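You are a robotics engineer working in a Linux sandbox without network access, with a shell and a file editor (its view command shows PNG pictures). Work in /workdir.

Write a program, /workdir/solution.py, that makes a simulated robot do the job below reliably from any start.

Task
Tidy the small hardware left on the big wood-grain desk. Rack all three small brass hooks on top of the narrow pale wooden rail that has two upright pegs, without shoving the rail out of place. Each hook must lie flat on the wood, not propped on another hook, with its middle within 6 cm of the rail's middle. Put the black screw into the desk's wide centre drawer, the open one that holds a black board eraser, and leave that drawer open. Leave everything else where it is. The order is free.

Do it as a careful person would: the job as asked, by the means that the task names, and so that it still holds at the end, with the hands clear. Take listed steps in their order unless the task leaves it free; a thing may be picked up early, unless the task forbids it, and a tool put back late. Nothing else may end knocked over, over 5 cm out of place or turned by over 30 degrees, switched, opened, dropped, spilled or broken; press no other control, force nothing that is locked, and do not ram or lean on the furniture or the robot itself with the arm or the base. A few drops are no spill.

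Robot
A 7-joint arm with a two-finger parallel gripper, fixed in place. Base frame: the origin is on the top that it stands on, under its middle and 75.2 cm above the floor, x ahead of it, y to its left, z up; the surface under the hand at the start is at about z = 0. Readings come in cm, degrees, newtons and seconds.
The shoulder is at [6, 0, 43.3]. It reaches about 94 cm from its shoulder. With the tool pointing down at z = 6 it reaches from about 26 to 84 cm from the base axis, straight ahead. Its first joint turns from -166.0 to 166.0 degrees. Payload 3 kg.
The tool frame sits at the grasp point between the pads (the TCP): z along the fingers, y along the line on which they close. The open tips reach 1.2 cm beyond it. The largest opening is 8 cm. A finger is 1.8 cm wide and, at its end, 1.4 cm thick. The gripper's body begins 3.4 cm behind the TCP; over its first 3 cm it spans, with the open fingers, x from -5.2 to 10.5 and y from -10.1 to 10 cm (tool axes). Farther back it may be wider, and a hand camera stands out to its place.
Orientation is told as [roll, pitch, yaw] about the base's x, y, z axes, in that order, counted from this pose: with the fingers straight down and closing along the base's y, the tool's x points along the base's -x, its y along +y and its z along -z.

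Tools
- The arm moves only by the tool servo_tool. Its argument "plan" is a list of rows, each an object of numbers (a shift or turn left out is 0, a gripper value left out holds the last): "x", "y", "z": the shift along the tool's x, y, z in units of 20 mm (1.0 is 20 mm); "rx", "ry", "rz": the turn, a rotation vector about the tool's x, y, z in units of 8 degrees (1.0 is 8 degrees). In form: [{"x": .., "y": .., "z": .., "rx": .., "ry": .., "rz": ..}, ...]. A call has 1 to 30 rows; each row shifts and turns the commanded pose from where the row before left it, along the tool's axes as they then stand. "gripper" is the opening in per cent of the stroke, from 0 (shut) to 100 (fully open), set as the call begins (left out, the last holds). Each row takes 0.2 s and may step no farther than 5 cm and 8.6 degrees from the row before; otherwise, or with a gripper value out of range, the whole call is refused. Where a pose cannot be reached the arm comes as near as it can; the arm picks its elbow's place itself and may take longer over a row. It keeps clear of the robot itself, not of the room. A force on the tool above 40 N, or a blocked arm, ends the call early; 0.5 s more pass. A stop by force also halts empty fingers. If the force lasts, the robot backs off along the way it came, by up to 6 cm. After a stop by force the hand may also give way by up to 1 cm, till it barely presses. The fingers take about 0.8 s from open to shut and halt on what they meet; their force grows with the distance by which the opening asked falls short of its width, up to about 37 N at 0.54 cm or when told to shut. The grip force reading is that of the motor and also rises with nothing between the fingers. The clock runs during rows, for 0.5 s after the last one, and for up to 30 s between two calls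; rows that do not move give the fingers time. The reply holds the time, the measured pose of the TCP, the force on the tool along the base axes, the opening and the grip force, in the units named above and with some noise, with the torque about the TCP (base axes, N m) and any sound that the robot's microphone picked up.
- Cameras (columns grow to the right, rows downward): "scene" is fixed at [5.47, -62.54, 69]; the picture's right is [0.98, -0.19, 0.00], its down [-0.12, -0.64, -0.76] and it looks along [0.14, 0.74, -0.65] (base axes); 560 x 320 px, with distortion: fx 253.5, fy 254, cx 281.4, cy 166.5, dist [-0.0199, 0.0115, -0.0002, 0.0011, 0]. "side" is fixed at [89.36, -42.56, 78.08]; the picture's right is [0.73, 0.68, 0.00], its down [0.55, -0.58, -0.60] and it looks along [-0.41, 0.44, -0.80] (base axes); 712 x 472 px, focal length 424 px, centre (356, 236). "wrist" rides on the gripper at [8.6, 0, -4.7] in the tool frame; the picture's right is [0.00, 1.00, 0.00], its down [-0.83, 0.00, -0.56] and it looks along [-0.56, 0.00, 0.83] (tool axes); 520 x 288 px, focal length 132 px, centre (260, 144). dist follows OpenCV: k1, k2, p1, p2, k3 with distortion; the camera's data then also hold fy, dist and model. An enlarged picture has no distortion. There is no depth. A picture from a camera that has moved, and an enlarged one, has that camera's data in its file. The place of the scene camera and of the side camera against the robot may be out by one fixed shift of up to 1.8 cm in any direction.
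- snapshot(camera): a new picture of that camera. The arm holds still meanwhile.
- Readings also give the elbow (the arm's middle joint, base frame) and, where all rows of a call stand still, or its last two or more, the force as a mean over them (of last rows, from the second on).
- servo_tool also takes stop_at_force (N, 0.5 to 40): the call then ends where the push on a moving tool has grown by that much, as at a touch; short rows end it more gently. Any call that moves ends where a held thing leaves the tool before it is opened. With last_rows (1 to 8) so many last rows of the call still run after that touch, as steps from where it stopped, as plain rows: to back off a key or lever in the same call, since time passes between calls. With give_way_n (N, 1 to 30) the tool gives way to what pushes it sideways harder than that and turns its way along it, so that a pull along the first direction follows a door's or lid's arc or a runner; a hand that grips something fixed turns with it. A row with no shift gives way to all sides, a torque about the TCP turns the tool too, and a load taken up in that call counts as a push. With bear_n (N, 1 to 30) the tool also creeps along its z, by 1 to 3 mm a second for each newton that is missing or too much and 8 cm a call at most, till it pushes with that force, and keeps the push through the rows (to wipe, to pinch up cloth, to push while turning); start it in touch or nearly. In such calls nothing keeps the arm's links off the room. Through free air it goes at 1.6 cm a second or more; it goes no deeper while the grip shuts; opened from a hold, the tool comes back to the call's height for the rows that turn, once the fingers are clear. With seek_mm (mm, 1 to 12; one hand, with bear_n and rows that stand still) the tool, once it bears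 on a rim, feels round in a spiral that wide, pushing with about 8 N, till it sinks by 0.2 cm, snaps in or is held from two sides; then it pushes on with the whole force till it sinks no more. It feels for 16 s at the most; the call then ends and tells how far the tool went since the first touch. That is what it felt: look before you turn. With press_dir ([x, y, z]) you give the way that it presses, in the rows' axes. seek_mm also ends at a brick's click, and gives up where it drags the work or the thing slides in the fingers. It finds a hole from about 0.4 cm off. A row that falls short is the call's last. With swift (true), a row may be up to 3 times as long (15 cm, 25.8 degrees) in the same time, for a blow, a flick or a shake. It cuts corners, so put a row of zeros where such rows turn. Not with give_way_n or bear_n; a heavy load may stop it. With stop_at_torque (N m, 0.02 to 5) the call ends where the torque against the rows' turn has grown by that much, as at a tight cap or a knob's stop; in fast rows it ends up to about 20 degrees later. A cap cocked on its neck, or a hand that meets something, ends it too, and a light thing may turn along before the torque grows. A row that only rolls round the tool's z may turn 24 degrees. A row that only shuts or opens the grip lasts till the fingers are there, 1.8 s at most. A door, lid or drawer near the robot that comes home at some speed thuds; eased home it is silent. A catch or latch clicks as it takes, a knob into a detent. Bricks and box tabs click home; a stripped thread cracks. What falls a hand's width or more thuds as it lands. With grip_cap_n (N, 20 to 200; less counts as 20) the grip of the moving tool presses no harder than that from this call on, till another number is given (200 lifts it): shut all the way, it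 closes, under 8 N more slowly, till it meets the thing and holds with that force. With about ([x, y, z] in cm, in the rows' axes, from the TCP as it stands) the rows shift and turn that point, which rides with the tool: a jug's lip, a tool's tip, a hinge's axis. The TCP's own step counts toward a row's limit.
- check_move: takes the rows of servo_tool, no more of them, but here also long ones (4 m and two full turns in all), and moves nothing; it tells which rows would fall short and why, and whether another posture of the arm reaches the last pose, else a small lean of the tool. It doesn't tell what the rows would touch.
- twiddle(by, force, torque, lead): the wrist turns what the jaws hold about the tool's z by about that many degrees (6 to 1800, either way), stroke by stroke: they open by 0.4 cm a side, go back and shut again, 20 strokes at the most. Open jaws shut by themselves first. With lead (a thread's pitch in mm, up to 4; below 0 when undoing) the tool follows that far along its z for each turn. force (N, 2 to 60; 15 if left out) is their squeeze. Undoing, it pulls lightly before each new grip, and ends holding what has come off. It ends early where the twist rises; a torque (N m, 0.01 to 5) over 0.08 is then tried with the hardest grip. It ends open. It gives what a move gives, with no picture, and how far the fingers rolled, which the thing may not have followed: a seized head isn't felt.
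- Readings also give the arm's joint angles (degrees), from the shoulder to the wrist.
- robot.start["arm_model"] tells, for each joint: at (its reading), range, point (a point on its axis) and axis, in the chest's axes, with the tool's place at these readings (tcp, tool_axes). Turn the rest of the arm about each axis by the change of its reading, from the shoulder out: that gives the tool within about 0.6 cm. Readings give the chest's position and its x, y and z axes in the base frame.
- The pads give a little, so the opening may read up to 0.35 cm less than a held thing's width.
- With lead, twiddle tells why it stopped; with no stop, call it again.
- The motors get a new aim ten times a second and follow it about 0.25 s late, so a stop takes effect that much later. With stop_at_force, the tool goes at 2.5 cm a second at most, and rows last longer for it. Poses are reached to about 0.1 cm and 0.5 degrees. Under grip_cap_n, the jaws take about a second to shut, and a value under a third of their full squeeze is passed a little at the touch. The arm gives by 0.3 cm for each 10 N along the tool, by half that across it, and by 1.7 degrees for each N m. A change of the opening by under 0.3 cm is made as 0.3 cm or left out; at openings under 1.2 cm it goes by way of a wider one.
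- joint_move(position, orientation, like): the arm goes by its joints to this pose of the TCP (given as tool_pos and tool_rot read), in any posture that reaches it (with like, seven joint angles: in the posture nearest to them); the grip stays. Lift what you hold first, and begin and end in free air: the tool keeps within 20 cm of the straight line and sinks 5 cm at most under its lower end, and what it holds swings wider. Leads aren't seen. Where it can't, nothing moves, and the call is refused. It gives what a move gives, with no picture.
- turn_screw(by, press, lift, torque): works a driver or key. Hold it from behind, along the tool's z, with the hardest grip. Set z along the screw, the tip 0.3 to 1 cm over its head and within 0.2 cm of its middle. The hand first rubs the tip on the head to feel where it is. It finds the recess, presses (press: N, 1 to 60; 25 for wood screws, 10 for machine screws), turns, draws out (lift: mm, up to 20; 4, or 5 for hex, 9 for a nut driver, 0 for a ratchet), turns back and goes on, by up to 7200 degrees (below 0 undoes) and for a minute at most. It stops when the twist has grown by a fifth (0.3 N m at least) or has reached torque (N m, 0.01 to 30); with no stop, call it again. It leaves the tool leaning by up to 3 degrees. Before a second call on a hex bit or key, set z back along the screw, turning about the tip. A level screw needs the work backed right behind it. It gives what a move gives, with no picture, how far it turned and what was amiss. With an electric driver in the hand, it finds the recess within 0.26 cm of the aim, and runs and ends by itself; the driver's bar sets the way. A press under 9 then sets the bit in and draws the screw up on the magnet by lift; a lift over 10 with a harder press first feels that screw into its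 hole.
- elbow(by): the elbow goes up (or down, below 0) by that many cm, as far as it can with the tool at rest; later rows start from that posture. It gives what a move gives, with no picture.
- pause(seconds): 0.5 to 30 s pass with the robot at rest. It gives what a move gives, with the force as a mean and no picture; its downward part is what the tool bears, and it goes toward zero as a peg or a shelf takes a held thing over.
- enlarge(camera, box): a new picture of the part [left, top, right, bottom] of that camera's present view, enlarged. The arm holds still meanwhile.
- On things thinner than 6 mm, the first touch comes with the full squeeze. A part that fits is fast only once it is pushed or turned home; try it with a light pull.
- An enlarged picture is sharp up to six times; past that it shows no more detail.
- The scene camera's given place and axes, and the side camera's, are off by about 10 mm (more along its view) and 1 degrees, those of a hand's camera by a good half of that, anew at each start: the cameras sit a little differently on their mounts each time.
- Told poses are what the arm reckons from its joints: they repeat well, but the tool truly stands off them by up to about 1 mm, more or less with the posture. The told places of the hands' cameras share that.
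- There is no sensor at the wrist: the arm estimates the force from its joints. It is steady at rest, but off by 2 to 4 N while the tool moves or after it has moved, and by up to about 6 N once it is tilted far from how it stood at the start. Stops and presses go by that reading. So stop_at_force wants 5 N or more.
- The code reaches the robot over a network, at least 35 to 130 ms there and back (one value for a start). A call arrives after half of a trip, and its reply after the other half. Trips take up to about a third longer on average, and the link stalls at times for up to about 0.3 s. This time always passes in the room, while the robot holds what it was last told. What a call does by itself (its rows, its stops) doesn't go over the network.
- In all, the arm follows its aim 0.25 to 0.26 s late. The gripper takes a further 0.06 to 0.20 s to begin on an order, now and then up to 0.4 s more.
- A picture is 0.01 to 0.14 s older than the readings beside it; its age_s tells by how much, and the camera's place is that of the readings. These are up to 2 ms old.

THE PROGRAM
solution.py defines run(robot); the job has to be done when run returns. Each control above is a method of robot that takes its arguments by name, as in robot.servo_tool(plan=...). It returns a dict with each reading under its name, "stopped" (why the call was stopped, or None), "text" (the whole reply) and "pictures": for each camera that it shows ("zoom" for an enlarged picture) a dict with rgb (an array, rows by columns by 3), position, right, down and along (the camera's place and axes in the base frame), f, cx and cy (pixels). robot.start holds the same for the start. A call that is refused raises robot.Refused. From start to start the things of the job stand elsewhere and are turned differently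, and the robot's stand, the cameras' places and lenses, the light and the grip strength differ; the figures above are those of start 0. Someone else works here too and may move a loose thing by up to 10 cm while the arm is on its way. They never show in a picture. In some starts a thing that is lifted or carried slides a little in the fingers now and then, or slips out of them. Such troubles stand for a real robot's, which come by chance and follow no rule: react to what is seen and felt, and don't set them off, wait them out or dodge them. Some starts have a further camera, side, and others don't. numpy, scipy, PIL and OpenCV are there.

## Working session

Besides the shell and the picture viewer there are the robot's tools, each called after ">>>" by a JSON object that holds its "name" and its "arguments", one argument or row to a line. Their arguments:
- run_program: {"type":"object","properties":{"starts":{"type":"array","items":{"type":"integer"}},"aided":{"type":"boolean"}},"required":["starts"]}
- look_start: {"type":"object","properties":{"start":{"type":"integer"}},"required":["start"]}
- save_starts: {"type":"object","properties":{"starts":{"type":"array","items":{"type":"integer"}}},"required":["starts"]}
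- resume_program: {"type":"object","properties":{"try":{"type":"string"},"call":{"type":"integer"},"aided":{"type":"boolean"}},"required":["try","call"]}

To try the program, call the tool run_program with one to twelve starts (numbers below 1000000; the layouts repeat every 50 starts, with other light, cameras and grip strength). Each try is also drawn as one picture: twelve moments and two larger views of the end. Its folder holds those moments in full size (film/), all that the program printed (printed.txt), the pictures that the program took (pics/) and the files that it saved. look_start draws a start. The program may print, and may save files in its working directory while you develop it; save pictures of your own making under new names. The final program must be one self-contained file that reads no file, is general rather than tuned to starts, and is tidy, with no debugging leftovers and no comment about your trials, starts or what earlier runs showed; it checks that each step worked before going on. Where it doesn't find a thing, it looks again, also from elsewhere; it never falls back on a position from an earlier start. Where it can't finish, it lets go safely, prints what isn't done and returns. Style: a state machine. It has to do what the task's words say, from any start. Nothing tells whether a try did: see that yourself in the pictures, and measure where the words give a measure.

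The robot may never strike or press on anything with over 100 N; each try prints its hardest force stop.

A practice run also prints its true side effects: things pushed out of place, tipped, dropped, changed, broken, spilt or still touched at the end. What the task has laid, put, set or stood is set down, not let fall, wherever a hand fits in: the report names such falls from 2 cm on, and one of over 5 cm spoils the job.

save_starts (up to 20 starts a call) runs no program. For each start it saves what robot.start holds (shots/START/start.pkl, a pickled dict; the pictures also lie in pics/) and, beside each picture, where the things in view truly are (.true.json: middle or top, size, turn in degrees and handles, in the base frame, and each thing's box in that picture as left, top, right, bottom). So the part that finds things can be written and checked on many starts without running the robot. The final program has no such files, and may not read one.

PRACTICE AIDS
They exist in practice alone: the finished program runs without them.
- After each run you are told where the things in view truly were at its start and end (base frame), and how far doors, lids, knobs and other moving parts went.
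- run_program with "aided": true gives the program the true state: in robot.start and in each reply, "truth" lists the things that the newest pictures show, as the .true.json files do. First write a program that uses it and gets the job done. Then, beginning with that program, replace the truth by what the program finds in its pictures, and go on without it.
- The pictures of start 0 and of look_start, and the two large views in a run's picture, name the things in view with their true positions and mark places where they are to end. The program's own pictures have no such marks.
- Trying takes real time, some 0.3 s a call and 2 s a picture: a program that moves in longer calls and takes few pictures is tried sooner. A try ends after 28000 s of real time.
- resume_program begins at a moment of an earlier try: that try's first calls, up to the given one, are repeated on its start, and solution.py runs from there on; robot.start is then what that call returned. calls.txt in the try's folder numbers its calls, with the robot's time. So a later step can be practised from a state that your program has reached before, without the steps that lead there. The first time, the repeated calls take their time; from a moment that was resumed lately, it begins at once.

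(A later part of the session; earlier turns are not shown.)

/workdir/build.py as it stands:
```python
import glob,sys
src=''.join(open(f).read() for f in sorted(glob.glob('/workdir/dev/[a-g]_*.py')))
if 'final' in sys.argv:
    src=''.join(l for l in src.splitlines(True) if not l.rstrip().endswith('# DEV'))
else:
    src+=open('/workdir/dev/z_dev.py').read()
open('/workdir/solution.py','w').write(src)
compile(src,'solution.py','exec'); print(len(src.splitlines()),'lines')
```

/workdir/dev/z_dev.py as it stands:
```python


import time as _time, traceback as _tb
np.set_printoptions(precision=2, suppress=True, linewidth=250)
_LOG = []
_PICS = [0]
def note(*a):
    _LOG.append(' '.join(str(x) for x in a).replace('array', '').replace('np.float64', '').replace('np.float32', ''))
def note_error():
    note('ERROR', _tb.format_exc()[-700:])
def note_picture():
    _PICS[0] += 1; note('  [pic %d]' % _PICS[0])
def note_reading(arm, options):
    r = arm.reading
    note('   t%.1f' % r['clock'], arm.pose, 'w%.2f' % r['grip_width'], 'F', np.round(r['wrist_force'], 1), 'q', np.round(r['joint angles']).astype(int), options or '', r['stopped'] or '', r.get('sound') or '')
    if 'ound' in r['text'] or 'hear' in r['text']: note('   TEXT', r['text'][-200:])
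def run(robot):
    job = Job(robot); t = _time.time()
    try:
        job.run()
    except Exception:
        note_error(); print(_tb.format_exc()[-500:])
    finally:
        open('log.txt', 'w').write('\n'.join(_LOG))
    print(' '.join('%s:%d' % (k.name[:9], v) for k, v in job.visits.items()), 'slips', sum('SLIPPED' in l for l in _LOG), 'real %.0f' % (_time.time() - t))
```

```bash
cd /workdir; python build.py
```

```text
1505 lines
```

>>> {"name": "run_program", "arguments": {
  "starts": [0,1,17,30]
}}

```text
start 0: the program ran to its end; ended at 239 s after 146 calls; force stops 0; side effects: none; picture: runs/006_start0/film.png
truly, at the start (base frame, cm): cup hook middle [41.3, 1.8, 0.2], turned 161.0 degrees; dowel rail middle [55.7, 10.2, 1.5], turned 103.0 degrees; cup hook middle [43.5, 9.3, 0.2], turned 141.0 degrees; cup hook middle [50.5, 41.6, 0.2], turned 11.0 degrees; cabinet screw middle [35.1, 12.6, 0.5], turned -72.0 degrees; center drawer top [65.0, 0.0, -8.7], turned 90.0 degrees; right rail dowel middle [53.9, 18.0, 3.6], slid to 0.0 (shut 0.0, open 1.2); left rail dowel middle [57.5, 2.4, 3.6], slid to 0.0 (shut 0.0, open 1.2); AAA battery middle [38.0, -8.9, 0.5], turned 90.0 degrees; center drawer middle [62.7, 0.0, -8.2], slid to 24.0 (shut 0.0, open 30.0); board eraser middle [67.0, -14.0, -7.2], turned 98.0 degrees
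truly, at the end (base frame, cm): cup hook middle [55.9, 10.2, 3.2], turned 13.0 degrees; dowel rail middle [55.7, 10.2, 1.5], turned 103.0 degrees; cup hook middle [56.6, 7.1, 3.2], turned 13.0 degrees; cup hook middle [55.1, 13.4, 3.2], turned 13.0 degrees; cabinet screw middle [69.8, 6.3, -8.2], turned -1.0 degrees; center drawer top [65.0, 0.0, -8.7], turned 90.0 degrees; left rail dowel middle [57.5, 2.4, 3.6], slid to 0.0 (shut 0.0, open 1.2); right rail dowel middle [53.9, 18.0, 3.6], slid to 0.0 (shut 0.0, open 1.2); center drawer middle [62.7, 0.0, -8.2], slid to 24.0 (shut 0.0, open 30.0); board eraser middle [67.0, -14.0, -7.2], turned 98.0 degrees
truly, parts that move: right rail dowel slides from 0 (shut) to 12 (open) mm: 0 at the start, 0 to 0 on the way, 0 at the end; left rail dowel slides from 0 (shut) to 12 (open) mm: 0 at the start, 0 to 0 on the way, 0 at the end; center drawer slides from 0 (shut) to 300 (open) mm: 240 at the start, 240 to 240 on the way, 240 at the end; right top drawer slides from 0 (shut) to 380 (open) mm: 98 at the start, 98 to 98 on the way, 98 at the end; right middle drawer slides from 0 (shut) to 380 (open) mm: 165 at the start, 165 to 165 on the way, 165 at the end
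Done: three hooks on the rail, the screw in the drawer.
FIND_DRAW:1 SURVEY:1 CHOOSE:7 LOCATE:5 PICK:4 STOW:1 CHECK_DRA:2 RACK:3 CHECK_RAI:3 SEARCH:1 slips 0 real 467

start 1: the program ran to its end; ended at 265 s after 160 calls; force stops 0; side effects: none; picture: runs/006_start1/film.png
truly, at the start (base frame, cm): cup hook middle [50.3, 12.6, 0.2], turned -23.0 degrees; dowel rail middle [32.0, 27.6, 1.5], turned 101.0 degrees; cup hook middle [44.0, 42.1, 0.2], turned -95.0 degrees; cup hook middle [38.2, 60.3, 0.2], turned -175.0 degrees; cabinet screw middle [27.0, 62.8, 0.5], turned -89.0 degrees; center drawer top [60.0, 35.0, -8.7], turned 90.0 degrees; right rail dowel middle [30.5, 35.5, 3.6], slid to 0.0 (shut 0.0, open 1.2); left rail dowel middle [33.5, 19.7, 3.6], slid to 0.0 (shut 0.0, open 1.2)
truly, at the end (base frame, cm): cup hook middle [22.8, 26.7, 3.2], turned -170.0 degrees; dowel rail middle [23.5, 23.2, 1.5], turned 100.0 degrees; cup hook middle [23.6, 23.3, 3.2], turned 11.0 degrees; cup hook middle [24.0, 19.8, 3.2], turned -170.0 degrees; cabinet screw middle [65.0, 38.1, -8.2], turned -20.0 degrees; center drawer top [60.0, 35.0, -8.7], turned 90.0 degrees; board eraser middle [62.0, 21.0, -7.2], turned 98.0 degrees; center drawer middle [57.7, 35.0, -8.2], slid to 24.0 (shut 0.0, open 30.0); AAA battery middle [45.1, 13.0, 0.5], turned 90.0 degrees
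truly, parts that move: right rail dowel slides from 0 (shut) to 12 (open) mm: 0 at the start, 0 to 0 on the way, 0 at the end; left rail dowel slides from 0 (shut) to 12 (open) mm: 0 at the start, 0 to 0 on the way, 0 at the end; center drawer slides from 0 (shut) to 300 (open) mm: 240 at the start, 240 to 240 on the way, 240 at the end; right top drawer slides from 0 (shut) to 380 (open) mm: 98 at the start, 98 to 98 on the way, 98 at the end; right middle drawer slides from 0 (shut) to 380 (open) mm: 165 at the start, 165 to 165 on the way, 165 at the end; left top drawer slides from 0 (shut) to 380 (open) mm: 78 at the start, 78 to 78 on the way, 78 at the end; left middle drawer slides from 0 (shut) to 380 (open) mm: 170 at the start, 170 to 170 on the way, 170 at the end
Done: three hooks on the rail, the screw in the drawer.
FIND_DRAW:1 SURVEY:1 CHOOSE:7 LOCATE:5 PICK:5 STOW:2 SEARCH:1 CHECK_DRA:2 RACK:3 CHECK_RAI:3 slips 1 real 522

start 17: the program ran to its end; ended at 265 s after 162 calls; force stops 1, the hardest at 40 N; side effects: none; picture: runs/006_start17/film.png
truly, at the start (base frame, cm): cup hook middle [78.4, -0.1, 0.2], turned 98.0 degrees; dowel rail middle [58.4, -5.2, 1.5], turned -103.0 degrees; cup hook middle [42.8, -8.5, 0.2], turned -3.0 degrees; cup hook middle [26.5, 12.7, 0.2], turned -44.0 degrees; cabinet screw middle [25.7, 5.8, 0.5], turned 28.0 degrees; center drawer top [55.0, 20.0, -8.7], turned 180.0 degrees; left rail dowel middle [60.1, 2.6, 3.6], slid to 0.0 (shut 0.0, open 1.2); center drawer middle [55.0, 17.6, -8.2], slid to 24.0 (shut 0.0, open 30.0); board eraser middle [69.0, 22.0, -7.2], turned -172.0 degrees; AAA battery middle [77.0, 5.8, 0.5], turned 180.0 degrees; right rail dowel middle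 [56.6, -13.0, 3.6], slid to 0.0 (shut 0.0, open 1.2)
truly, at the end (base frame, cm): cup hook middle [58.4, -5.0, 3.2], turned -12.0 degrees; dowel rail middle [58.4, -5.2, 1.5], turned -103.0 degrees; cup hook middle [57.7, -8.3, 3.2], turned -13.0 degrees; cup hook middle [59.1, -1.7, 3.2], turned -13.0 degrees; cabinet screw middle [55.0, 28.1, -8.3], turned -89.0 degrees; left rail dowel middle [60.2, 2.6, 3.6], slid to 0.0 (shut 0.0, open 1.2); right rail dowel middle [56.7, -13.0, 3.6], slid to 0.0 (shut 0.0, open 1.2); AAA battery middle [77.0, 5.8, 0.5], turned 180.0 degrees; center drawer middle [55.0, 17.6, -8.2], slid to 24.0 (shut 0.0, open 30.0); board eraser middle [69.0, 22.0, -7.2], turned -172.0 degrees
truly, parts that move: left rail dowel slides from 0 (shut) to 12 (open) mm: 0 at the start, 0 to 0 on the way, 0 at the end; center drawer slides from 0 (shut) to 300 (open) mm: 240 at the start, 240 to 240 on the way, 240 at the end; right rail dowel slides from 0 (shut) to 12 (open) mm: 0 at the start, 0 to 0 on the way, 0 at the end; right top drawer slides from 0 (shut) to 380 (open) mm: 98 at the start, 98 to 98 on the way, 98 at the end; right middle drawer slides from 0 (shut) to 380 (open) mm: 165 at the start, 165 to 165 on the way, 165 at the end; left top drawer slides from 0 (shut) to 380 (open) mm: 78 at the start, 78 to 78 on the way, 78 at the end; left middle drawer slides from 0 (shut) to 380 (open) mm: 170 at the start, 170 to 170 on the way, 170 at the end
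Done: three hooks on the rail, the screw in the drawer.
FIND_DRAW:1 SURVEY:2 CHOOSE:7 LOCATE:4 PICK:4 STOW:1 CHECK_DRA:2 RACK:3 CHECK_RAI:4 slips 0 real 529

start 30: the program ran to its end; ended at 208 s after 131 calls; force stops 1, the hardest at 40 N; side effects: none; picture: runs/006_start30/film.png
truly, at the start (base frame, cm): cup hook middle [90.9, -11.6, 0.2], turned 166.0 degrees; dowel rail middle [67.2, -11.6, 1.5], turned -41.0 degrees; cup hook middle [63.8, 4.4, 0.2], turned -58.0 degrees; cup hook middle [49.9, 0.7, 0.2], turned -78.0 degrees; cabinet screw middle [48.7, -18.2, 0.5], turned 41.0 degrees; center drawer top [50.0, 25.0, -8.7], turned 180.0 degrees; left rail dowel middle [61.2, -6.4, 3.6], slid to 0.0 (shut 0.0, open 1.2); right rail dowel middle [73.2, -16.9, 3.6], slid to 0.0 (shut 0.0, open 1.2); center drawer middle [50.0, 22.7, -8.2], slid to 24.0 (shut 0.0, open 30.0); board eraser middle [64.0, 27.0, -7.2], turned -172.0 degrees; AAA battery middle [88.8, -2.0, 0.5], turned 180.0 degrees
truly, at the end (base frame, cm): cup hook middle [70.2, -14.1, 3.2], turned 49.0 degrees; dowel rail middle [67.2, -11.6, 1.5], turned -41.0 degrees; cup hook middle [67.5, -11.8, 3.2], turned -131.0 degrees; cup hook middle [64.9, -9.5, 3.2], turned -131.0 degrees; cabinet screw middle [50.2, 32.5, -8.2], turned 90.0 degrees; center drawer top [50.0, 25.0, -8.7], turned 180.0 degrees; board eraser middle [64.0, 27.0, -7.2], turned -172.0 degrees; center drawer middle [50.0, 22.7, -8.2], slid to 24.0 (shut 0.0, open 30.0)
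truly, parts that move: left rail dowel slides from 0 (shut) to 12 (open) mm: 0 at the start, 0 to 0 on the way, 0 at the end; right rail dowel slides from 0 (shut) to 12 (open) mm: 0 at the start, 0 to 0 on the way, 0 at the end; center drawer slides from 0 (shut) to 300 (open) mm: 240 at the start, 240 to 240 on the way, 240 at the end; left top drawer slides from 0 (shut) to 380 (open) mm: 78 at the start, 78 to 78 on the way, 78 at the end; left middle drawer slides from 0 (shut) to 380 (open) mm: 170 at the start, 170 to 170 on the way, 170 at the end
Done: three hooks on the rail, the screw in the drawer.
FIND_DRAW:1 SURVEY:1 CHOOSE:6 LOCATE:4 PICK:4 STOW:1 CHECK_DRA:2 RACK:3 CHECK_RAI:3 slips 0 real 402
```

```bash
cd /workdir; ls; ls runs | tail -30; wc -l dev/*; cat dev/f_arm.py
```

```text
build.py
data.py
deskmap.py
dev
geo.py
lib.py
mont.py
mounts.pkl
pics
reach.py
runs
shots
solution.py
start0
summ.py
t1.py
t10.py
t11.py
t12.py
t13.py
t14.py
t15.py
t2.py
t3.py
t4.py
t5.py
t6.py
t7.py
t8.py
t9.py
t_cal.py
view
003_start0
004_start1
005_start0
005_start1
005_start10
005_start12
005_start14
005_start17
005_start2
005_start3
005_start30
005_start33
005_start5
005_start7
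006_start0
006_start1
006_start17
006_start30
   18 dev/a_head.py
   76 dev/b_geom.py
  200 dev/c_cam.py
  135 dev/d_vis.py
  203 dev/d_vis2.py
  237 dev/e_plan.py
  198 dev/f_arm.py
  413 dev/g_job.py
   39 dev/p2.py
   76 dev/probe3.py
   47 dev/probe_lib.py
   25 dev/z_dev.py
 1667 total


# ---------------------------------------------------------------------------- the robot

class Slipped(Exception):
    """The held part has left the fingers."""


class Hindered(Exception):
    """The arm didn't get where it was sent."""


def leg(start, end, step):
    """Poses from start to end in steps that a row allows, swerving round the robot's base."""
    spins, length = spin_of(np.array([start, end])), np.linalg.norm(end[:2] - start[:2])
    count = int(max(np.linalg.norm(end[:3] - start[:3]) / step, abs(spins[1] - spins[0]) / 8)) + 1
    while True:
        t = np.linspace(0, 1, count + 1)
        poses = start + (end - start) * t[:, None]
        inner = np.minimum(np.minimum(radius(start) + t * length, radius(end) + (1 - t) * length), 33.0)
        poses[:, :2] = SHOULDER[:2] + unit(azimuth(poses)) * np.maximum(radius(poses), inner * (length > 8))[:, None]
        poses[:, 3] = azimuth(poses) + spins[0] + (spins[1] - spins[0]) * t
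        turns = Rotation.from_matrix(axes_of(poses))
        if (np.linalg.norm(np.diff(poses[:, :3], axis=0), axis=1).max() <= step
                and np.degrees((turns[:-1].inv() * turns[1:]).magnitude()).max() <= 8.3):
            return poses[1:]
        count += 1 + count // 20


def rows_between(poses):
    poses = np.array(poses)
    axes = axes_of(poses)
    shifts = np.einsum("nji,nj->ni", axes[:-1], np.diff(poses[:, :3], axis=0)) / 2
    turns = Rotation.from_matrix(axes[:-1].transpose(0, 2, 1) @ axes[1:]).as_rotvec(degrees=True) / 8
    return [dict(zip(("x", "y", "z", "rx", "ry", "rz"), map(float, row))) for row in np.hstack([shifts, turns])]


class Arm:
    def __init__(self, robot):
        self.robot, self.reading = robot, robot.start
        self.held_width = None

    @property
    def pose(self):
        axes = Rotation.from_euler("xyz", self.reading["tool_rot"], degrees=True).as_matrix()
        return pose_from(self.reading["tool_pos"], axes @ TOOL_DOWN)

    @property
    def holding(self):
        return self.held_width is not None

    def path(self, stops, step=4.8):
        poses = [self.pose]
        for stop in stops:
            poses.extend(leg(poses[-1], stop, step))
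        return poses

    def can_reach(self, *stops):
        poses = self.path(stops)
        picks = np.unique(np.linspace(0, len(poses) - 1, min(len(poses), 31)).round().astype(int))
        text = self.robot.check_move(plan=rows_between([poses[k] for k in picks]))["text"]
        note('check', stops[-1], 'd %.1f spin %.0f' % (stretch(stops[-1]), spin_of(stops[-1])), text[:300])  # DEV
        return "fall short" not in text

    def servo(self, rows, **options):
        """Run rows; tells whether they were stopped early."""
        for first in range(0, len(rows), 30):
            self.reading = self.robot.servo_tool(plan=rows[first:first + 30], **options)
            note_reading(self, options)  # DEV
            if self.holding and self.reading["grip_width"] < min(0.5 * self.held_width, self.held_width - 0.1):
                self.held_width = None
                raise Slipped
            if self.reading["stopped"]:
                return True
        return False

    def go(self, *stops, opening=None):
        options = {} if opening is None else dict(gripper=100 * opening / FULL_OPENING)
        note('go', stops[-1])  # DEV
        stopped = self.servo(rows_between(self.path(stops)) + [{}], **options)
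        if stopped and self.holding:
            self.servo([{}] * 4)
        if stopped or np.linalg.norm(self.pose[:3] - stops[-1][:3]) > 3.0:
            raise Hindered

    def travel(self, pose, lowest=CARRY_HEIGHT):
        """Go up, across and down to a pose; far trips with an empty hand go by the joints."""
        here = self.pose
        far = np.linalg.norm(pose[:2] - here[:2]) > 25 or abs(spin_of(pose) - spin_of(here)) > 100
        if far and not self.holding:
            if here[2] < 17.5:
                self.go(*self.climb(here, 18.0))
            over = pose if pose[2] >= 18.0 else into_reach(pose, 18.0)
            orientation = Rotation.from_matrix(axes_of(over) @ TOOL_DOWN).as_euler("xyz", degrees=True)
            try:
                self.reading = self.robot.joint_move(position=over[:3].tolist(), orientation=orientation.tolist(),
                                                     like=elbow_up_posture(over))
                note_reading(self, dict(joint_move=np.round(elbow_up_posture(over))))  # DEV
                if self.reading["stopped"]:
                    raise Hindered
            except self.robot.Refused as refusal:  # DEV
                note('refused', refusal)  # DEV
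                self.go(over)  # DEV
            except self.robot.Refused:
                self.go(over)
            here = self.pose
        self.go(*self.climb(here, lowest), *self.climb(pose, lowest)[::-1], pose)

    @staticmethod
    def climb(pose, z):
        """Stops that lead from the pose up to at least height z."""
        rises = [rise for rise in (1.5, 3.0, 6.0) if pose[2] + rise < min(z, CARRY_HEIGHT)]
        return [above(pose, rise) for rise in rises + [z - pose[2]] if rise > 0.2]

    def set_opening(self, opening):
        self.held_width = None
        self.servo([{}], gripper=100 * opening / FULL_OPENING)

    def close_on(self, width):
        """Shut the fingers; tells whether they hold something about this wide."""
        self.servo([{}] * 2, gripper=0)
        self.servo([{}] * 2)
        felt = self.reading["grip_width"]
        self.held_width = felt if max(0.13, width - 0.9) < felt < width + 0.5 else None
        return self.holding

    def touch_down(self, pose, early=0.0):
        """Lower the hand till it feels something; returns how far over the pose that was, or None."""
        near = early + 0.7
        stops = [above(pose, rise) for rise in (6.0, 3.0, 1.5) if near + 0.3 < rise < self.pose[2] - pose[2] - 0.3]
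        touched = self.servo(rows_between(self.path(stops + [above(pose, near)], 1.0)), stop_at_force=10)
        for _ in range(2):
            if not touched and self.pose[2] < pose[2] + near + 0.4:
                self.go(above(pose, near))
            end = np.array([*(self.pose[:2] if touched else pose[:2]), 0.0, *pose[3:]])
            end[2] = max(pose[2] - 0.7, self.pose[2] - 3.5)
            level = [] if touched else [pose + (0, 0, min(0.4, near), 0, 0, 0)]
            touched = self.servo(rows_between(self.path(level + [end], 0.15)), stop_at_force=5)
            if not touched or self.pose[2] < pose[2] + early + 0.25:
                break
        note('touch', touched, self.pose[:3] - pose[:3], 'early %.2f' % early)  # DEV
        return self.pose[2] - pose[2] if touched else None


class Camera:
    """The camera on the hand."""

    def __init__(self, arm):
        self.arm, self.mount = arm, Mount()
        self.lens = {key: arm.robot.start["pictures"]["wrist"][key] for key in ("rgb", "f", "cx", "cy")}
        self.size = np.array(self.lens["rgb"].shape[1::-1])

    def pixels(self, pose, points):
        """Where points would be in a picture taken at this pose."""
        axes = axes_of(pose)
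        right, down, along = (axes @ LENS_AXES).T
        told = dict(position=pose[:3] + axes @ LENS, right=right, down=down, along=along)
        return View({**self.lens, **told}, self.mount).pixels(points)

    def look(self, points=None):
        """A whole picture, or an enlarged one of these points."""
        picture = None
        if points is not None:
            pixels = self.pixels(self.arm.pose, points)
            low, high = np.clip(pixels.min(axis=0) - 3, 0, self.size), np.clip(pixels.max(axis=0) + 3, 0, self.size)
            if (high - low).min() > 10 and ((high - low) / self.size).max() < 0.9:
                picture = self.arm.robot.enlarge(camera="wrist", box=[*low.tolist(), *high.tolist()])["pictures"]["zoom"]
        if picture is None:
            picture = self.arm.robot.snapshot(camera="wrist")["pictures"]["wrist"]
        note_picture()  # DEV
        return View(picture, self.mount, self.arm.reading["grip_width"], self.arm.holding)

    def vantage(self, points, z, spins=range(-90, 181, 10)):
        """The pose at height z from which the points are seen best, clear of the fingers."""
        centre, now = (points.max(axis=0) + points.min(axis=0)) / 2, spin_of(self.arm.pose)
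        window = np.array([(8, 5), (self.size[0] - 8, 145 if self.arm.holding else 175)])
        stand = Obstacles([STAND], np.zeros((0, 3)), 0.0)
        poses, costs = [], []
        for spin, pitch in itertools.product(spins, (0, -15)):
            pose = make_pose(centre, z, azimuth(centre) + spin, pitch)
            lens = axes_of(pose) @ LENS
            pose[:2] -= lens[:2] + unit(pose[3]) * (z + lens[2] - centre[2]) * np.tan(np.radians(15 + pitch))
            pose = into_reach(pose, z)
            pixels = self.pixels(pose, points)
            outside = np.maximum(np.maximum(window[0] - pixels, pixels - window[1]), 0).sum(axis=1).mean()
            aside = np.linalg.norm((pose[:3] + lens - centre)[:2]) / (z + lens[2] - centre[2])
            poses.append(pose)
            costs.append(0.3 * outside + 3 * aside + 3 * (np.ptp(pixels, axis=0) / self.size).max()
                         + 0.003 * abs(spin - now) + strain(pose))
        best = next(ranked(costs, lambda k: stand.crowding(poses[k], FULL_OPENING)), None)
        if best is None:
            raise Hindered
        return poses[best]

    def inspect(self, points, z, lowest=CARRY_HEIGHT):
        """Go where the points are seen best, and take an enlarged picture of them."""
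        self.arm.travel(self.vantage(points, z), lowest)
        return self.look(points)
```

```bash
cd /workdir; cat dev/g_job.py
```

```text
# ---------------------------------------------------------------------------- what is known of the desk

def box_points(frame, half, z):
    return at_height(frame.place(corners((-np.array(half), half))), z)


class Scene:
    def __init__(self):
        self.drawer, self.rail, self.parts = None, None, []

    def blocks(self):
        edge, length = self.drawer.edge, self.drawer.length

        def block(x, y, half, top):
            return Block(Frame(edge.place([x, y]), edge.yaw), np.array(half), top)

        blocks = [STAND, self.drawer.eraser,
                  block(-DESK_DEPTH / 2, 0, (DESK_DEPTH / 2, DESK_HALF), 0.0),
                  block(length / 2, 0, (length / 2, DRAWER_HALF), DRAWER_FLOOR),
                  block(length + 3.0, 0, (3.0, DRAWER_HALF + 2), DRAWER_RIM)]
        blocks += [block(length / 2, side * (DRAWER_HALF + 10), (length / 2, 10), DRAWER_RIM) for side in (-1, 1)]
        if self.rail:
            blocks.append(Block(self.rail, RAIL_HALF, RAIL_TOP))
            blocks += [Block(Frame(self.rail.place([s, 0]), self.rail.yaw), np.full(2, PEG_RADIUS), PEG_TOP)
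                       for s in (-PEG_SPACING, PEG_SPACING)]
        return blocks

    def obstacles(self, level, but=None, clutter=np.zeros((0, 3))):
        wires = [at_height(part.wire, part.level + part.shape.thickness) for part in self.parts if part is not but]
        return Obstacles(self.blocks(), np.vstack(wires + [clutter]), level)

    def zone(self, view, places, level):
        """Which places on a level belong to the surface there and aren't hidden by a higher one."""
        def crossing(z):
            eye = view.position
            return places + (eye[:2] - places) * (z - level) / (eye[2] - level)

        def over_rail(points, margin):
            return (np.abs(self.rail.local(points)) < RAIL_HALF + margin).all(axis=-1)

        if level == RAIL_TOP:
            return over_rail(places, 1.2) if self.rail else np.zeros(places.shape[:-1], bool)
        if level == 0:
            zone = on_desk(self.drawer.edge, places, 0.3) & (radius(places) < 90)
            zone &= STAND.distance(at_height(places, 0.0)) > 0
        else:
            x, y = np.moveaxis(self.drawer.edge.local(places), -1, 0)
            zone = (x < self.drawer.length - 0.4) & (np.abs(y) < DRAWER_HALF - 0.5)
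            zone &= ~on_desk(self.drawer.edge, crossing(0.0), -0.3)
            zone &= self.drawer.eraser.distance(at_height(places, level)) > 0.3
        for z in (0.0, 1.0, 2.0, RAIL_TOP) if self.rail else ():
            zone &= ~over_rail(crossing(z), 0.2)
        return zone

    def observe(self, view, frame, half, cell, shapes=(HOOK, SCREW), trust=1.0):
        """Replace what is known of the parts within a region by what the view shows there."""
        grid = Grid(frame.xy, half, cell, frame.yaw)
        for level in (0.0, RAIL_TOP, DRAWER_FLOOR):
            zone = self.zone(view, grid.places(), level) & view.from_above(grid, level)[1]
            if zone.sum() * cell ** 2 < 8.0:
                continue
            for shape in shapes:
                found = find_parts(view, shape, grid, zone, level, trust * shape.sure)
                note('found', shape.name, level, [(p.xy, round(p.yaw), p.hand, round(float(p.score), 2)) for p in found])  # DEV

                def outdated(part):
                    covered = ndimage.map_coordinates(zone, grid.index(part.wire).T, order=0).all()
                    return covered or any(np.linalg.norm(part.xy - new.xy) < 1.5 for new in found)

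                self.parts = found + [part for part in self.parts
                                      if part.shape is not shape or part.level != level or not outdated(part)]

    def move_rail(self, rail):
        """Take the rail's new place; what lay on it has to be seen anew if that has changed."""
        if self.rail and np.linalg.norm(rail.xy - self.rail.xy) > 1.0:
            self.parts = [part for part in self.parts if part.level != RAIL_TOP]
        self.rail = rail

    def on_rail(self):
        return [part for part in self.parts if part.level == RAIL_TOP]

    def in_place(self, part):
        if part.shape is SCREW or part.level != RAIL_TOP:
            return part.shape is SCREW and part.level == DRAWER_FLOOR
        return (np.linalg.norm(part.xy - self.rail.xy) < RACKED_LIMIT
                and np.abs(self.rail.local(part.wire)[:, 1]).max() < RAIL_HALF[1] + 0.15
                and all(distances(part.wire, other.wire).min() > 0.27 for other in self.on_rail() if other is not part))

    def missing(self, shape):
        """How many parts of this shape aren't known to be in their place."""
        return max((3 if shape is HOOK else 1) - sum(self.in_place(p) for p in self.parts if p.shape is shape), 0)


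# ---------------------------------------------------------------------------- the job

class State(Enum):
    FIND_DRAWER = auto()
    SURVEY = auto()
    CHOOSE = auto()
    LOCATE = auto()
    SEARCH = auto()
    PICK = auto()
    RACK = auto()
    STOW = auto()
    CHECK_RAIL = auto()
    CHECK_DRAWER = auto()
    RECOVER = auto()
    FINISH = auto()


VISIT_LIMITS = {State.FIND_DRAWER: 4, State.SURVEY: 5, State.LOCATE: 45, State.PICK: 30, State.RECOVER: 8,
                State.CHOOSE: 90}


class Job:
    """The state machine: each state's method does one step, checks it and names the next state."""

    def __init__(self, robot):
        self.arm = Arm(robot)
        self.camera, self.scene = Camera(self.arm), Scene()
        self.visits = Counter()
        self.early_views = []       # wide views that the camera is calibrated on
        self.drawer_view = None
        self.target = None          # the part being worked on
        self.hold = None            # how it is to be, or is, held
        self.last_seen = None       # where to search for it
        self.failures = []          # where picks have failed, and with which grasp
        self.checked = set()        # the checks made since a part was last touched

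    def run(self):
        state = State.FIND_DRAWER
        while state is not State.FINISH:
            self.visits[state] += 1
            if self.visits[state] > VISIT_LIMITS.get(state, 99):
                break
            note('====', state.name, 'clock %.0f' % self.arm.reading['clock'])  # DEV
            try:
                state = getattr(self, state.name.lower())()
            except Slipped:
                note('SLIPPED', self.arm.pose)  # DEV
                self.last_seen, state = self.arm.pose[:2], State.SEARCH
            except (Hindered, self.arm.robot.Refused):
                note_error()  # DEV
                state = State.RECOVER
        self.finish()

    def find_drawer(self):
        """Look all round from high up, then measure the drawer from above the desk's edge."""
        here, attempt = self.arm.pose, self.visits[State.FIND_DRAWER] - 1
        spot = within_radii(here, 38.0, 50.0 - 4 * attempt)
        views = []
        for spin in (-90, 0, 90, 180)[::1 if spin_of(here) < 45 else -1]:
            self.arm.go(make_pose(spot, 50.0 + 3 * attempt, azimuth(spot) + spin), opening=FULL_OPENING)
            views.append(self.camera.look())
        self.early_views += views
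        edge = rough_edge(views)
        if edge is None:
            return State.FIND_DRAWER
        spot = within_radii(edge.xy, 32.0, 66.0)
        yaw = min((edge.yaw, edge.yaw + 180), key=lambda yaw: abs(wrap(yaw - azimuth(spot) - 45)))
        self.arm.travel(into_reach(lens_pose(spot, 38.0, yaw, -15), 31.0))
        self.drawer_view = self.camera.look()
        self.early_views.append(self.drawer_view)
        self.scene.drawer = find_drawer(self.drawer_view, edge)
        note('drawer', self.scene.drawer)  # DEV
        return State.SURVEY if self.scene.drawer else State.FIND_DRAWER

    def survey(self):
        """Search all of the desk that is in reach, in other and smaller pieces each time."""
        attempt, scene = self.visits[State.SURVEY] - 1, self.scene
        places = Grid((6.0, 0.0), 90.0, 3.0).places().reshape(-1, 2)
        places = places[on_desk(scene.drawer.edge, places) & (STAND.distance(at_height(places, 0.0)) > 0)]
        tiles = []
        for inner, outer, count, way in ((12, 52, 3 + attempt, -1), (52, 90, 5 + 2 * attempt, 1)):
            sector = np.floor((azimuth(places) + 120) / 240 * count)
            for k in range(count)[::way]:
                cell = places[(radius(places) >= inner) & (radius(places) < outer) & (sector == k)]
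                if len(cell) >= 6:
                    spot, height = within_radii(cell.mean(axis=0), 34.0, 62.0), max(52.0 - 6 * attempt, 40.0)
                    self.arm.travel(lens_pose(spot, height, azimuth(spot), -15))
                    tiles.append(self.camera.look(at_height(cell, 0.0)))
        rail = rough_rail(tiles + self.early_views[:4] * (attempt == 0), Grid((30.0, 0.0), (70.0, 95.0), 0.5),
                          scene.drawer.edge)
        if attempt == 0:
            spot = rail.xy if rail else SHOULDER[:2] + 50 * unit(azimuth(places.mean(axis=0)))
            for spins in (range(-60, 21, 10), range(100, 171, 10)):
                self.arm.travel(self.camera.vantage(box_points(Frame(spot, 0.0), (8, 8), 0.0), 21.0, spins))
                self.early_views.append(self.camera.look())
            ties = calibrate(self.camera.mount, self.early_views + tiles)
            note('mount', self.camera.mount.error, ties)  # DEV
            scene.drawer = find_drawer(self.drawer_view, scene.drawer.edge) or scene.drawer
            note('drawer', self.scene.drawer)  # DEV
        if rail:
            scene.move_rail(rail)
        if not (rail and self.measure_rail()):
            return State.SURVEY
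        scene.parts = [part for part in scene.parts if part.level != 0]
        for tile in tiles:
            grid = Grid(*tile.footprint(0.0), 0.14)
            for shape in (HOOK, SCREW):
                scene.parts += find_parts(tile, shape, grid, scene.zone(tile, grid.places(), 0.0), 0.0, 0.7 * shape.sure)
        scene.parts = distinct(scene.parts)
        note('parts', [(p.shape.name, p.xy, round(p.yaw), p.level, round(float(p.score), 2)) for p in scene.parts])  # DEV
        self.checked.clear()
        return State.CHECK_DRAWER if attempt else State.CHOOSE

    def measure_rail(self, lowest=CARRY_HEIGHT):
        """Measure the rail and what lies on it, from higher up if it isn't where it was."""
        scene = self.scene
        for z, spread in ((lowest + 0.5, 1.5), (20.0, 12.0), (lowest + 4.0, 2.5), (30.0, 20.0), (lowest + 6.0, 3.0)):
            view = self.camera.inspect(box_points(scene.rail, RAIL_HALF + spread, RAIL_TOP), z, lowest)
            if spread > 5:
                rail = rough_rail([view], Grid(scene.rail.xy, RAIL_HALF[0] + spread + 6, 0.3), scene.drawer.edge)
                scene.move_rail(rail or scene.rail)
            elif rail := fit_rail(view, scene.rail):
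                scene.move_rail(rail)
                note('rail', rail)  # DEV
                scene.observe(view, rail, RAIL_HALF + 2.0, 0.07)
                return True
        return False

    def choose(self):
        """Take the likeliest part that isn't in its place; when none is wanted, check the work."""
        scene = self.scene
        wanted = [shape for shape in (SCREW, HOOK) if scene.missing(shape)]
        for shape in wanted:
            loose = [p for p in scene.parts if p.shape is shape and not scene.in_place(p) and self.failed_at(p) < 5]
            if loose:
                self.target = max(loose, key=lambda p: min(p.score, 0.8) - 0.001 * np.linalg.norm(p.xy - scene.rail.xy)
                                  - 0.1 * self.failed_at(p) + (p.level == RAIL_TOP))
                return State.LOCATE
        if wanted:
            return State.SURVEY
        return next((state for state in (State.CHECK_DRAWER, State.CHECK_RAIL) if state not in self.checked),
                    State.FINISH)

    def failed_at(self, part):
        return sum(np.linalg.norm(part.xy - xy) < 2.5 for xy in self.failures)

    def locate(self):
        """Hover over the target, measure it, and settle on a hold that the arm can reach."""
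        scene, part, arm = self.scene, self.target, self.arm
        self.last_seen = part.xy
        hold = next(ways_to_pick(part, scene.obstacles(part.level, part)), None)
        for _ in range(3):
            region = box_points(Frame(part.xy, 0.0), (4.5, 4.5), part.level)
            if hold:
                arm.travel(above(hold.pose, max(7.5, CARRY_HEIGHT - hold.pose[2])))
                view = self.camera.look(region)
            else:
                view = self.camera.inspect(region, 14.0)
            scene.parts.remove(part)
            scene.observe(view, Frame(part.xy, 0.0), 7.0, 0.07)
            same = [p for p in scene.parts if p.shape is part.shape and not scene.in_place(p)
                    and np.linalg.norm(p.xy - part.xy) < 3.0]
            if not same:
                return State.SEARCH
            part = self.target = min(same, key=lambda p: np.linalg.norm(p.xy - part.xy))
            clutter = find_clutter(view, part, lambda places: scene.zone(view, places, part.level))
            holds = ways_to_pick(part, scene.obstacles(part.level, part, clutter))
            hold = self.first_in_reach(itertools.islice(holds, 2 * self.failed_at(part), None))
            note('clutter', len(clutter), 'hold', hold and (hold.grasp, hold.flip, hold.pitch, hold.opening, hold.pose))  # DEV
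            if hold is None:
                break
            hover = above(hold.pose, arm.pose[2] - hold.pose[2])
            if np.linalg.norm(hover[:2] - arm.pose[:2]) < 3.0 and abs(spin_of(hover) - spin_of(arm.pose)) < 25:
                break
        if hold is None:
            self.failures += [part.xy] * 2
            return State.CHOOSE
        self.hold = hold
        return State.PICK

    def first_in_reach(self, holds):
        for hold in itertools.islice(holds, 10):
            if self.arm.can_reach(*self.arm.climb(hold.pose, CARRY_HEIGHT)[::-1], hold.pose):
                return hold
        return None

    def search(self):
        """Look round the place where a part was last known to be."""
        self.arm.set_opening(FULL_OPENING)
        region = Frame(self.last_seen, azimuth(self.last_seen))
        view = self.camera.inspect(box_points(region, (14.0, 16.0), 0.0), 26.0)
        if np.linalg.norm(self.scene.rail.xy - region.xy) < 30 and not self.measure_rail():
            return State.SURVEY
        self.scene.observe(view, region, (18.0, 26.0), 0.1, trust=0.8)
        return State.CHOOSE

    def pick(self):
        """Feel down to the surface, shut the fingers on the part and lift it."""
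        arm, hold = self.arm, self.hold
        self.checked.clear()
        arm.go(above(hold.pose, arm.pose[2] - hold.pose[2]), opening=hold.opening)
        height = arm.touch_down(hold.pose)
        if height is None or height > 0.3 or not arm.close_on(hold.grasp.width):
            self.failures.append(hold.part.xy)
            arm.set_opening(hold.opening)
            arm.go(*arm.climb(arm.pose, CARRY_HEIGHT))
            arm.set_opening(FULL_OPENING)
            return State.LOCATE
        self.scene.parts.remove(hold.part)
        arm.go(*arm.climb(arm.pose, self.carry_height()))
        return State.RACK if hold.part.shape is HOOK else State.STOW

    def carry_height(self):
        return CARRY_HEIGHT + max(self.hold.overhang(pitch) for pitch in (0, -15))

    def set_down(self, hold):
        """Lower the held part onto its place and let go; tells whether the surface was felt there."""
        arm, early = self.arm, self.hold.overhang(hold.pitch)
        height = arm.touch_down(hold.pose, early)
        felt = height is not None and height < early + 1.3
        if felt:
            arm.set_opening(hold.opening)
        arm.go(*arm.climb(arm.pose, CARRY_HEIGHT if felt else self.carry_height()))
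        if felt:
            arm.set_opening(FULL_OPENING)
        return felt

    def rack(self):
        """Carry the hook to the rail and lay it in a free place."""
        scene, height = self.scene, self.carry_height()
        if not self.measure_rail(height):
            return State.RECOVER
        hold = self.first_in_reach(ways_to_rack(self.hold, scene.rail, scene.on_rail(), scene.obstacles(RAIL_TOP)))
        note('slot', hold and (scene.rail.local(hold.part.xy), wrap(hold.part.yaw - scene.rail.yaw), hold.pitch, hold.pose))  # DEV
        if hold is None:
            return State.RECOVER
        self.arm.travel(above(hold.pose, height - hold.pose[2]), height)
        if self.set_down(hold):
            return State.CHECK_RAIL
        return State.RACK if self.visits[State.RACK] % 4 else State.RECOVER

    def stow(self):
        """Carry the screw to the drawer and lay it on the floor there."""
        scene, height = self.scene, self.carry_height()
        for _ in range(3):
            hold = self.first_in_reach(ways_to_stow(self.hold, scene.drawer, scene.obstacles(DRAWER_FLOOR)))
            note('stow', hold and (scene.drawer.edge.local(hold.part.xy), hold.pitch, hold.pose))  # DEV
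            if hold is None:
                return State.RECOVER
            self.arm.travel(above(hold.pose, height - hold.pose[2]), height)
            eraser = find_eraser(self.camera.look(), scene.drawer.edge, scene.drawer.length)
            note('eraser', eraser)  # DEV
            if eraser is None or np.linalg.norm(eraser.frame.xy - scene.drawer.eraser.frame.xy) < 2.0:
                break
            scene.drawer.eraser = eraser
        self.last_seen = hold.part.xy
        if self.set_down(hold):
            return State.CHECK_DRAWER
        return State.STOW if self.visits[State.STOW] % 3 else State.RECOVER

    def check_rail(self):
        if not self.measure_rail():
            return State.SURVEY
        self.checked.add(State.CHECK_RAIL)
        note('on rail', [(self.scene.rail.local(p.xy), round(wrap(p.yaw - self.scene.rail.yaw)), self.scene.in_place(p)) for p in self.scene.on_rail()])  # DEV
        return State.CHOOSE

    def check_drawer(self):
        drawer = self.scene.drawer
        floor, half = Frame(drawer.edge.place([drawer.length / 2, 0]), drawer.edge.yaw), (drawer.length / 2, DRAWER_HALF)
        for z in (20.0, 28.0):
            view = self.camera.inspect(box_points(floor, half, DRAWER_FLOOR), z)
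            drawer.eraser = find_eraser(view, drawer.edge, drawer.length) or drawer.eraser
            self.scene.observe(view, floor, np.add(half, 2.0), 0.1, shapes=(SCREW,))
            if not self.scene.missing(SCREW):
                break
        self.checked.add(State.CHECK_DRAWER)
        return State.CHOOSE

    def put_back(self):
        """Lay the held part where it was taken from."""
        hold = self.hold
        self.last_seen = hold.part.xy
        self.arm.travel(above(hold.pose, self.carry_height() - hold.pose[2]), self.carry_height())
        if not self.set_down(hold):
            raise Hindered

    def recover(self):
        """After a hindered move: rise, lay down what is held, and look again."""
        self.arm.go(above(self.arm.pose, max(self.scene.drawer is not None and 12.0 - self.arm.pose[2], 2.0)))
        if self.arm.holding:
            self.put_back()
        if self.scene.drawer is None:
            return State.FIND_DRAWER
        if self.scene.rail is None or self.last_seen is None:
            return State.SURVEY
        self.failures.append(self.last_seen)
        return State.SEARCH

    def finish(self):
        """Leave the hand empty and high over the desk, and say how the job stands."""
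        try:
            if self.arm.holding:
                self.put_back()
            self.arm.go(*self.arm.climb(self.arm.pose, 25.0), into_reach(self.arm.pose, max(self.arm.pose[2], 25.0)))
        except (Slipped, Hindered, self.arm.robot.Refused):
            print("The hand couldn't be cleared.")
        hooks, screw = self.scene.missing(HOOK), self.scene.missing(SCREW)
        if hooks:
            print(f"Not done: {hooks} of the three hooks not seen racked on the rail.")
        if screw:
            print("Not done: the screw is not seen in the drawer.")
        if not hooks and not screw:
            print("Done: three hooks on the rail, the screw in the drawer.")


def run(robot):
    Job(robot).run()
```

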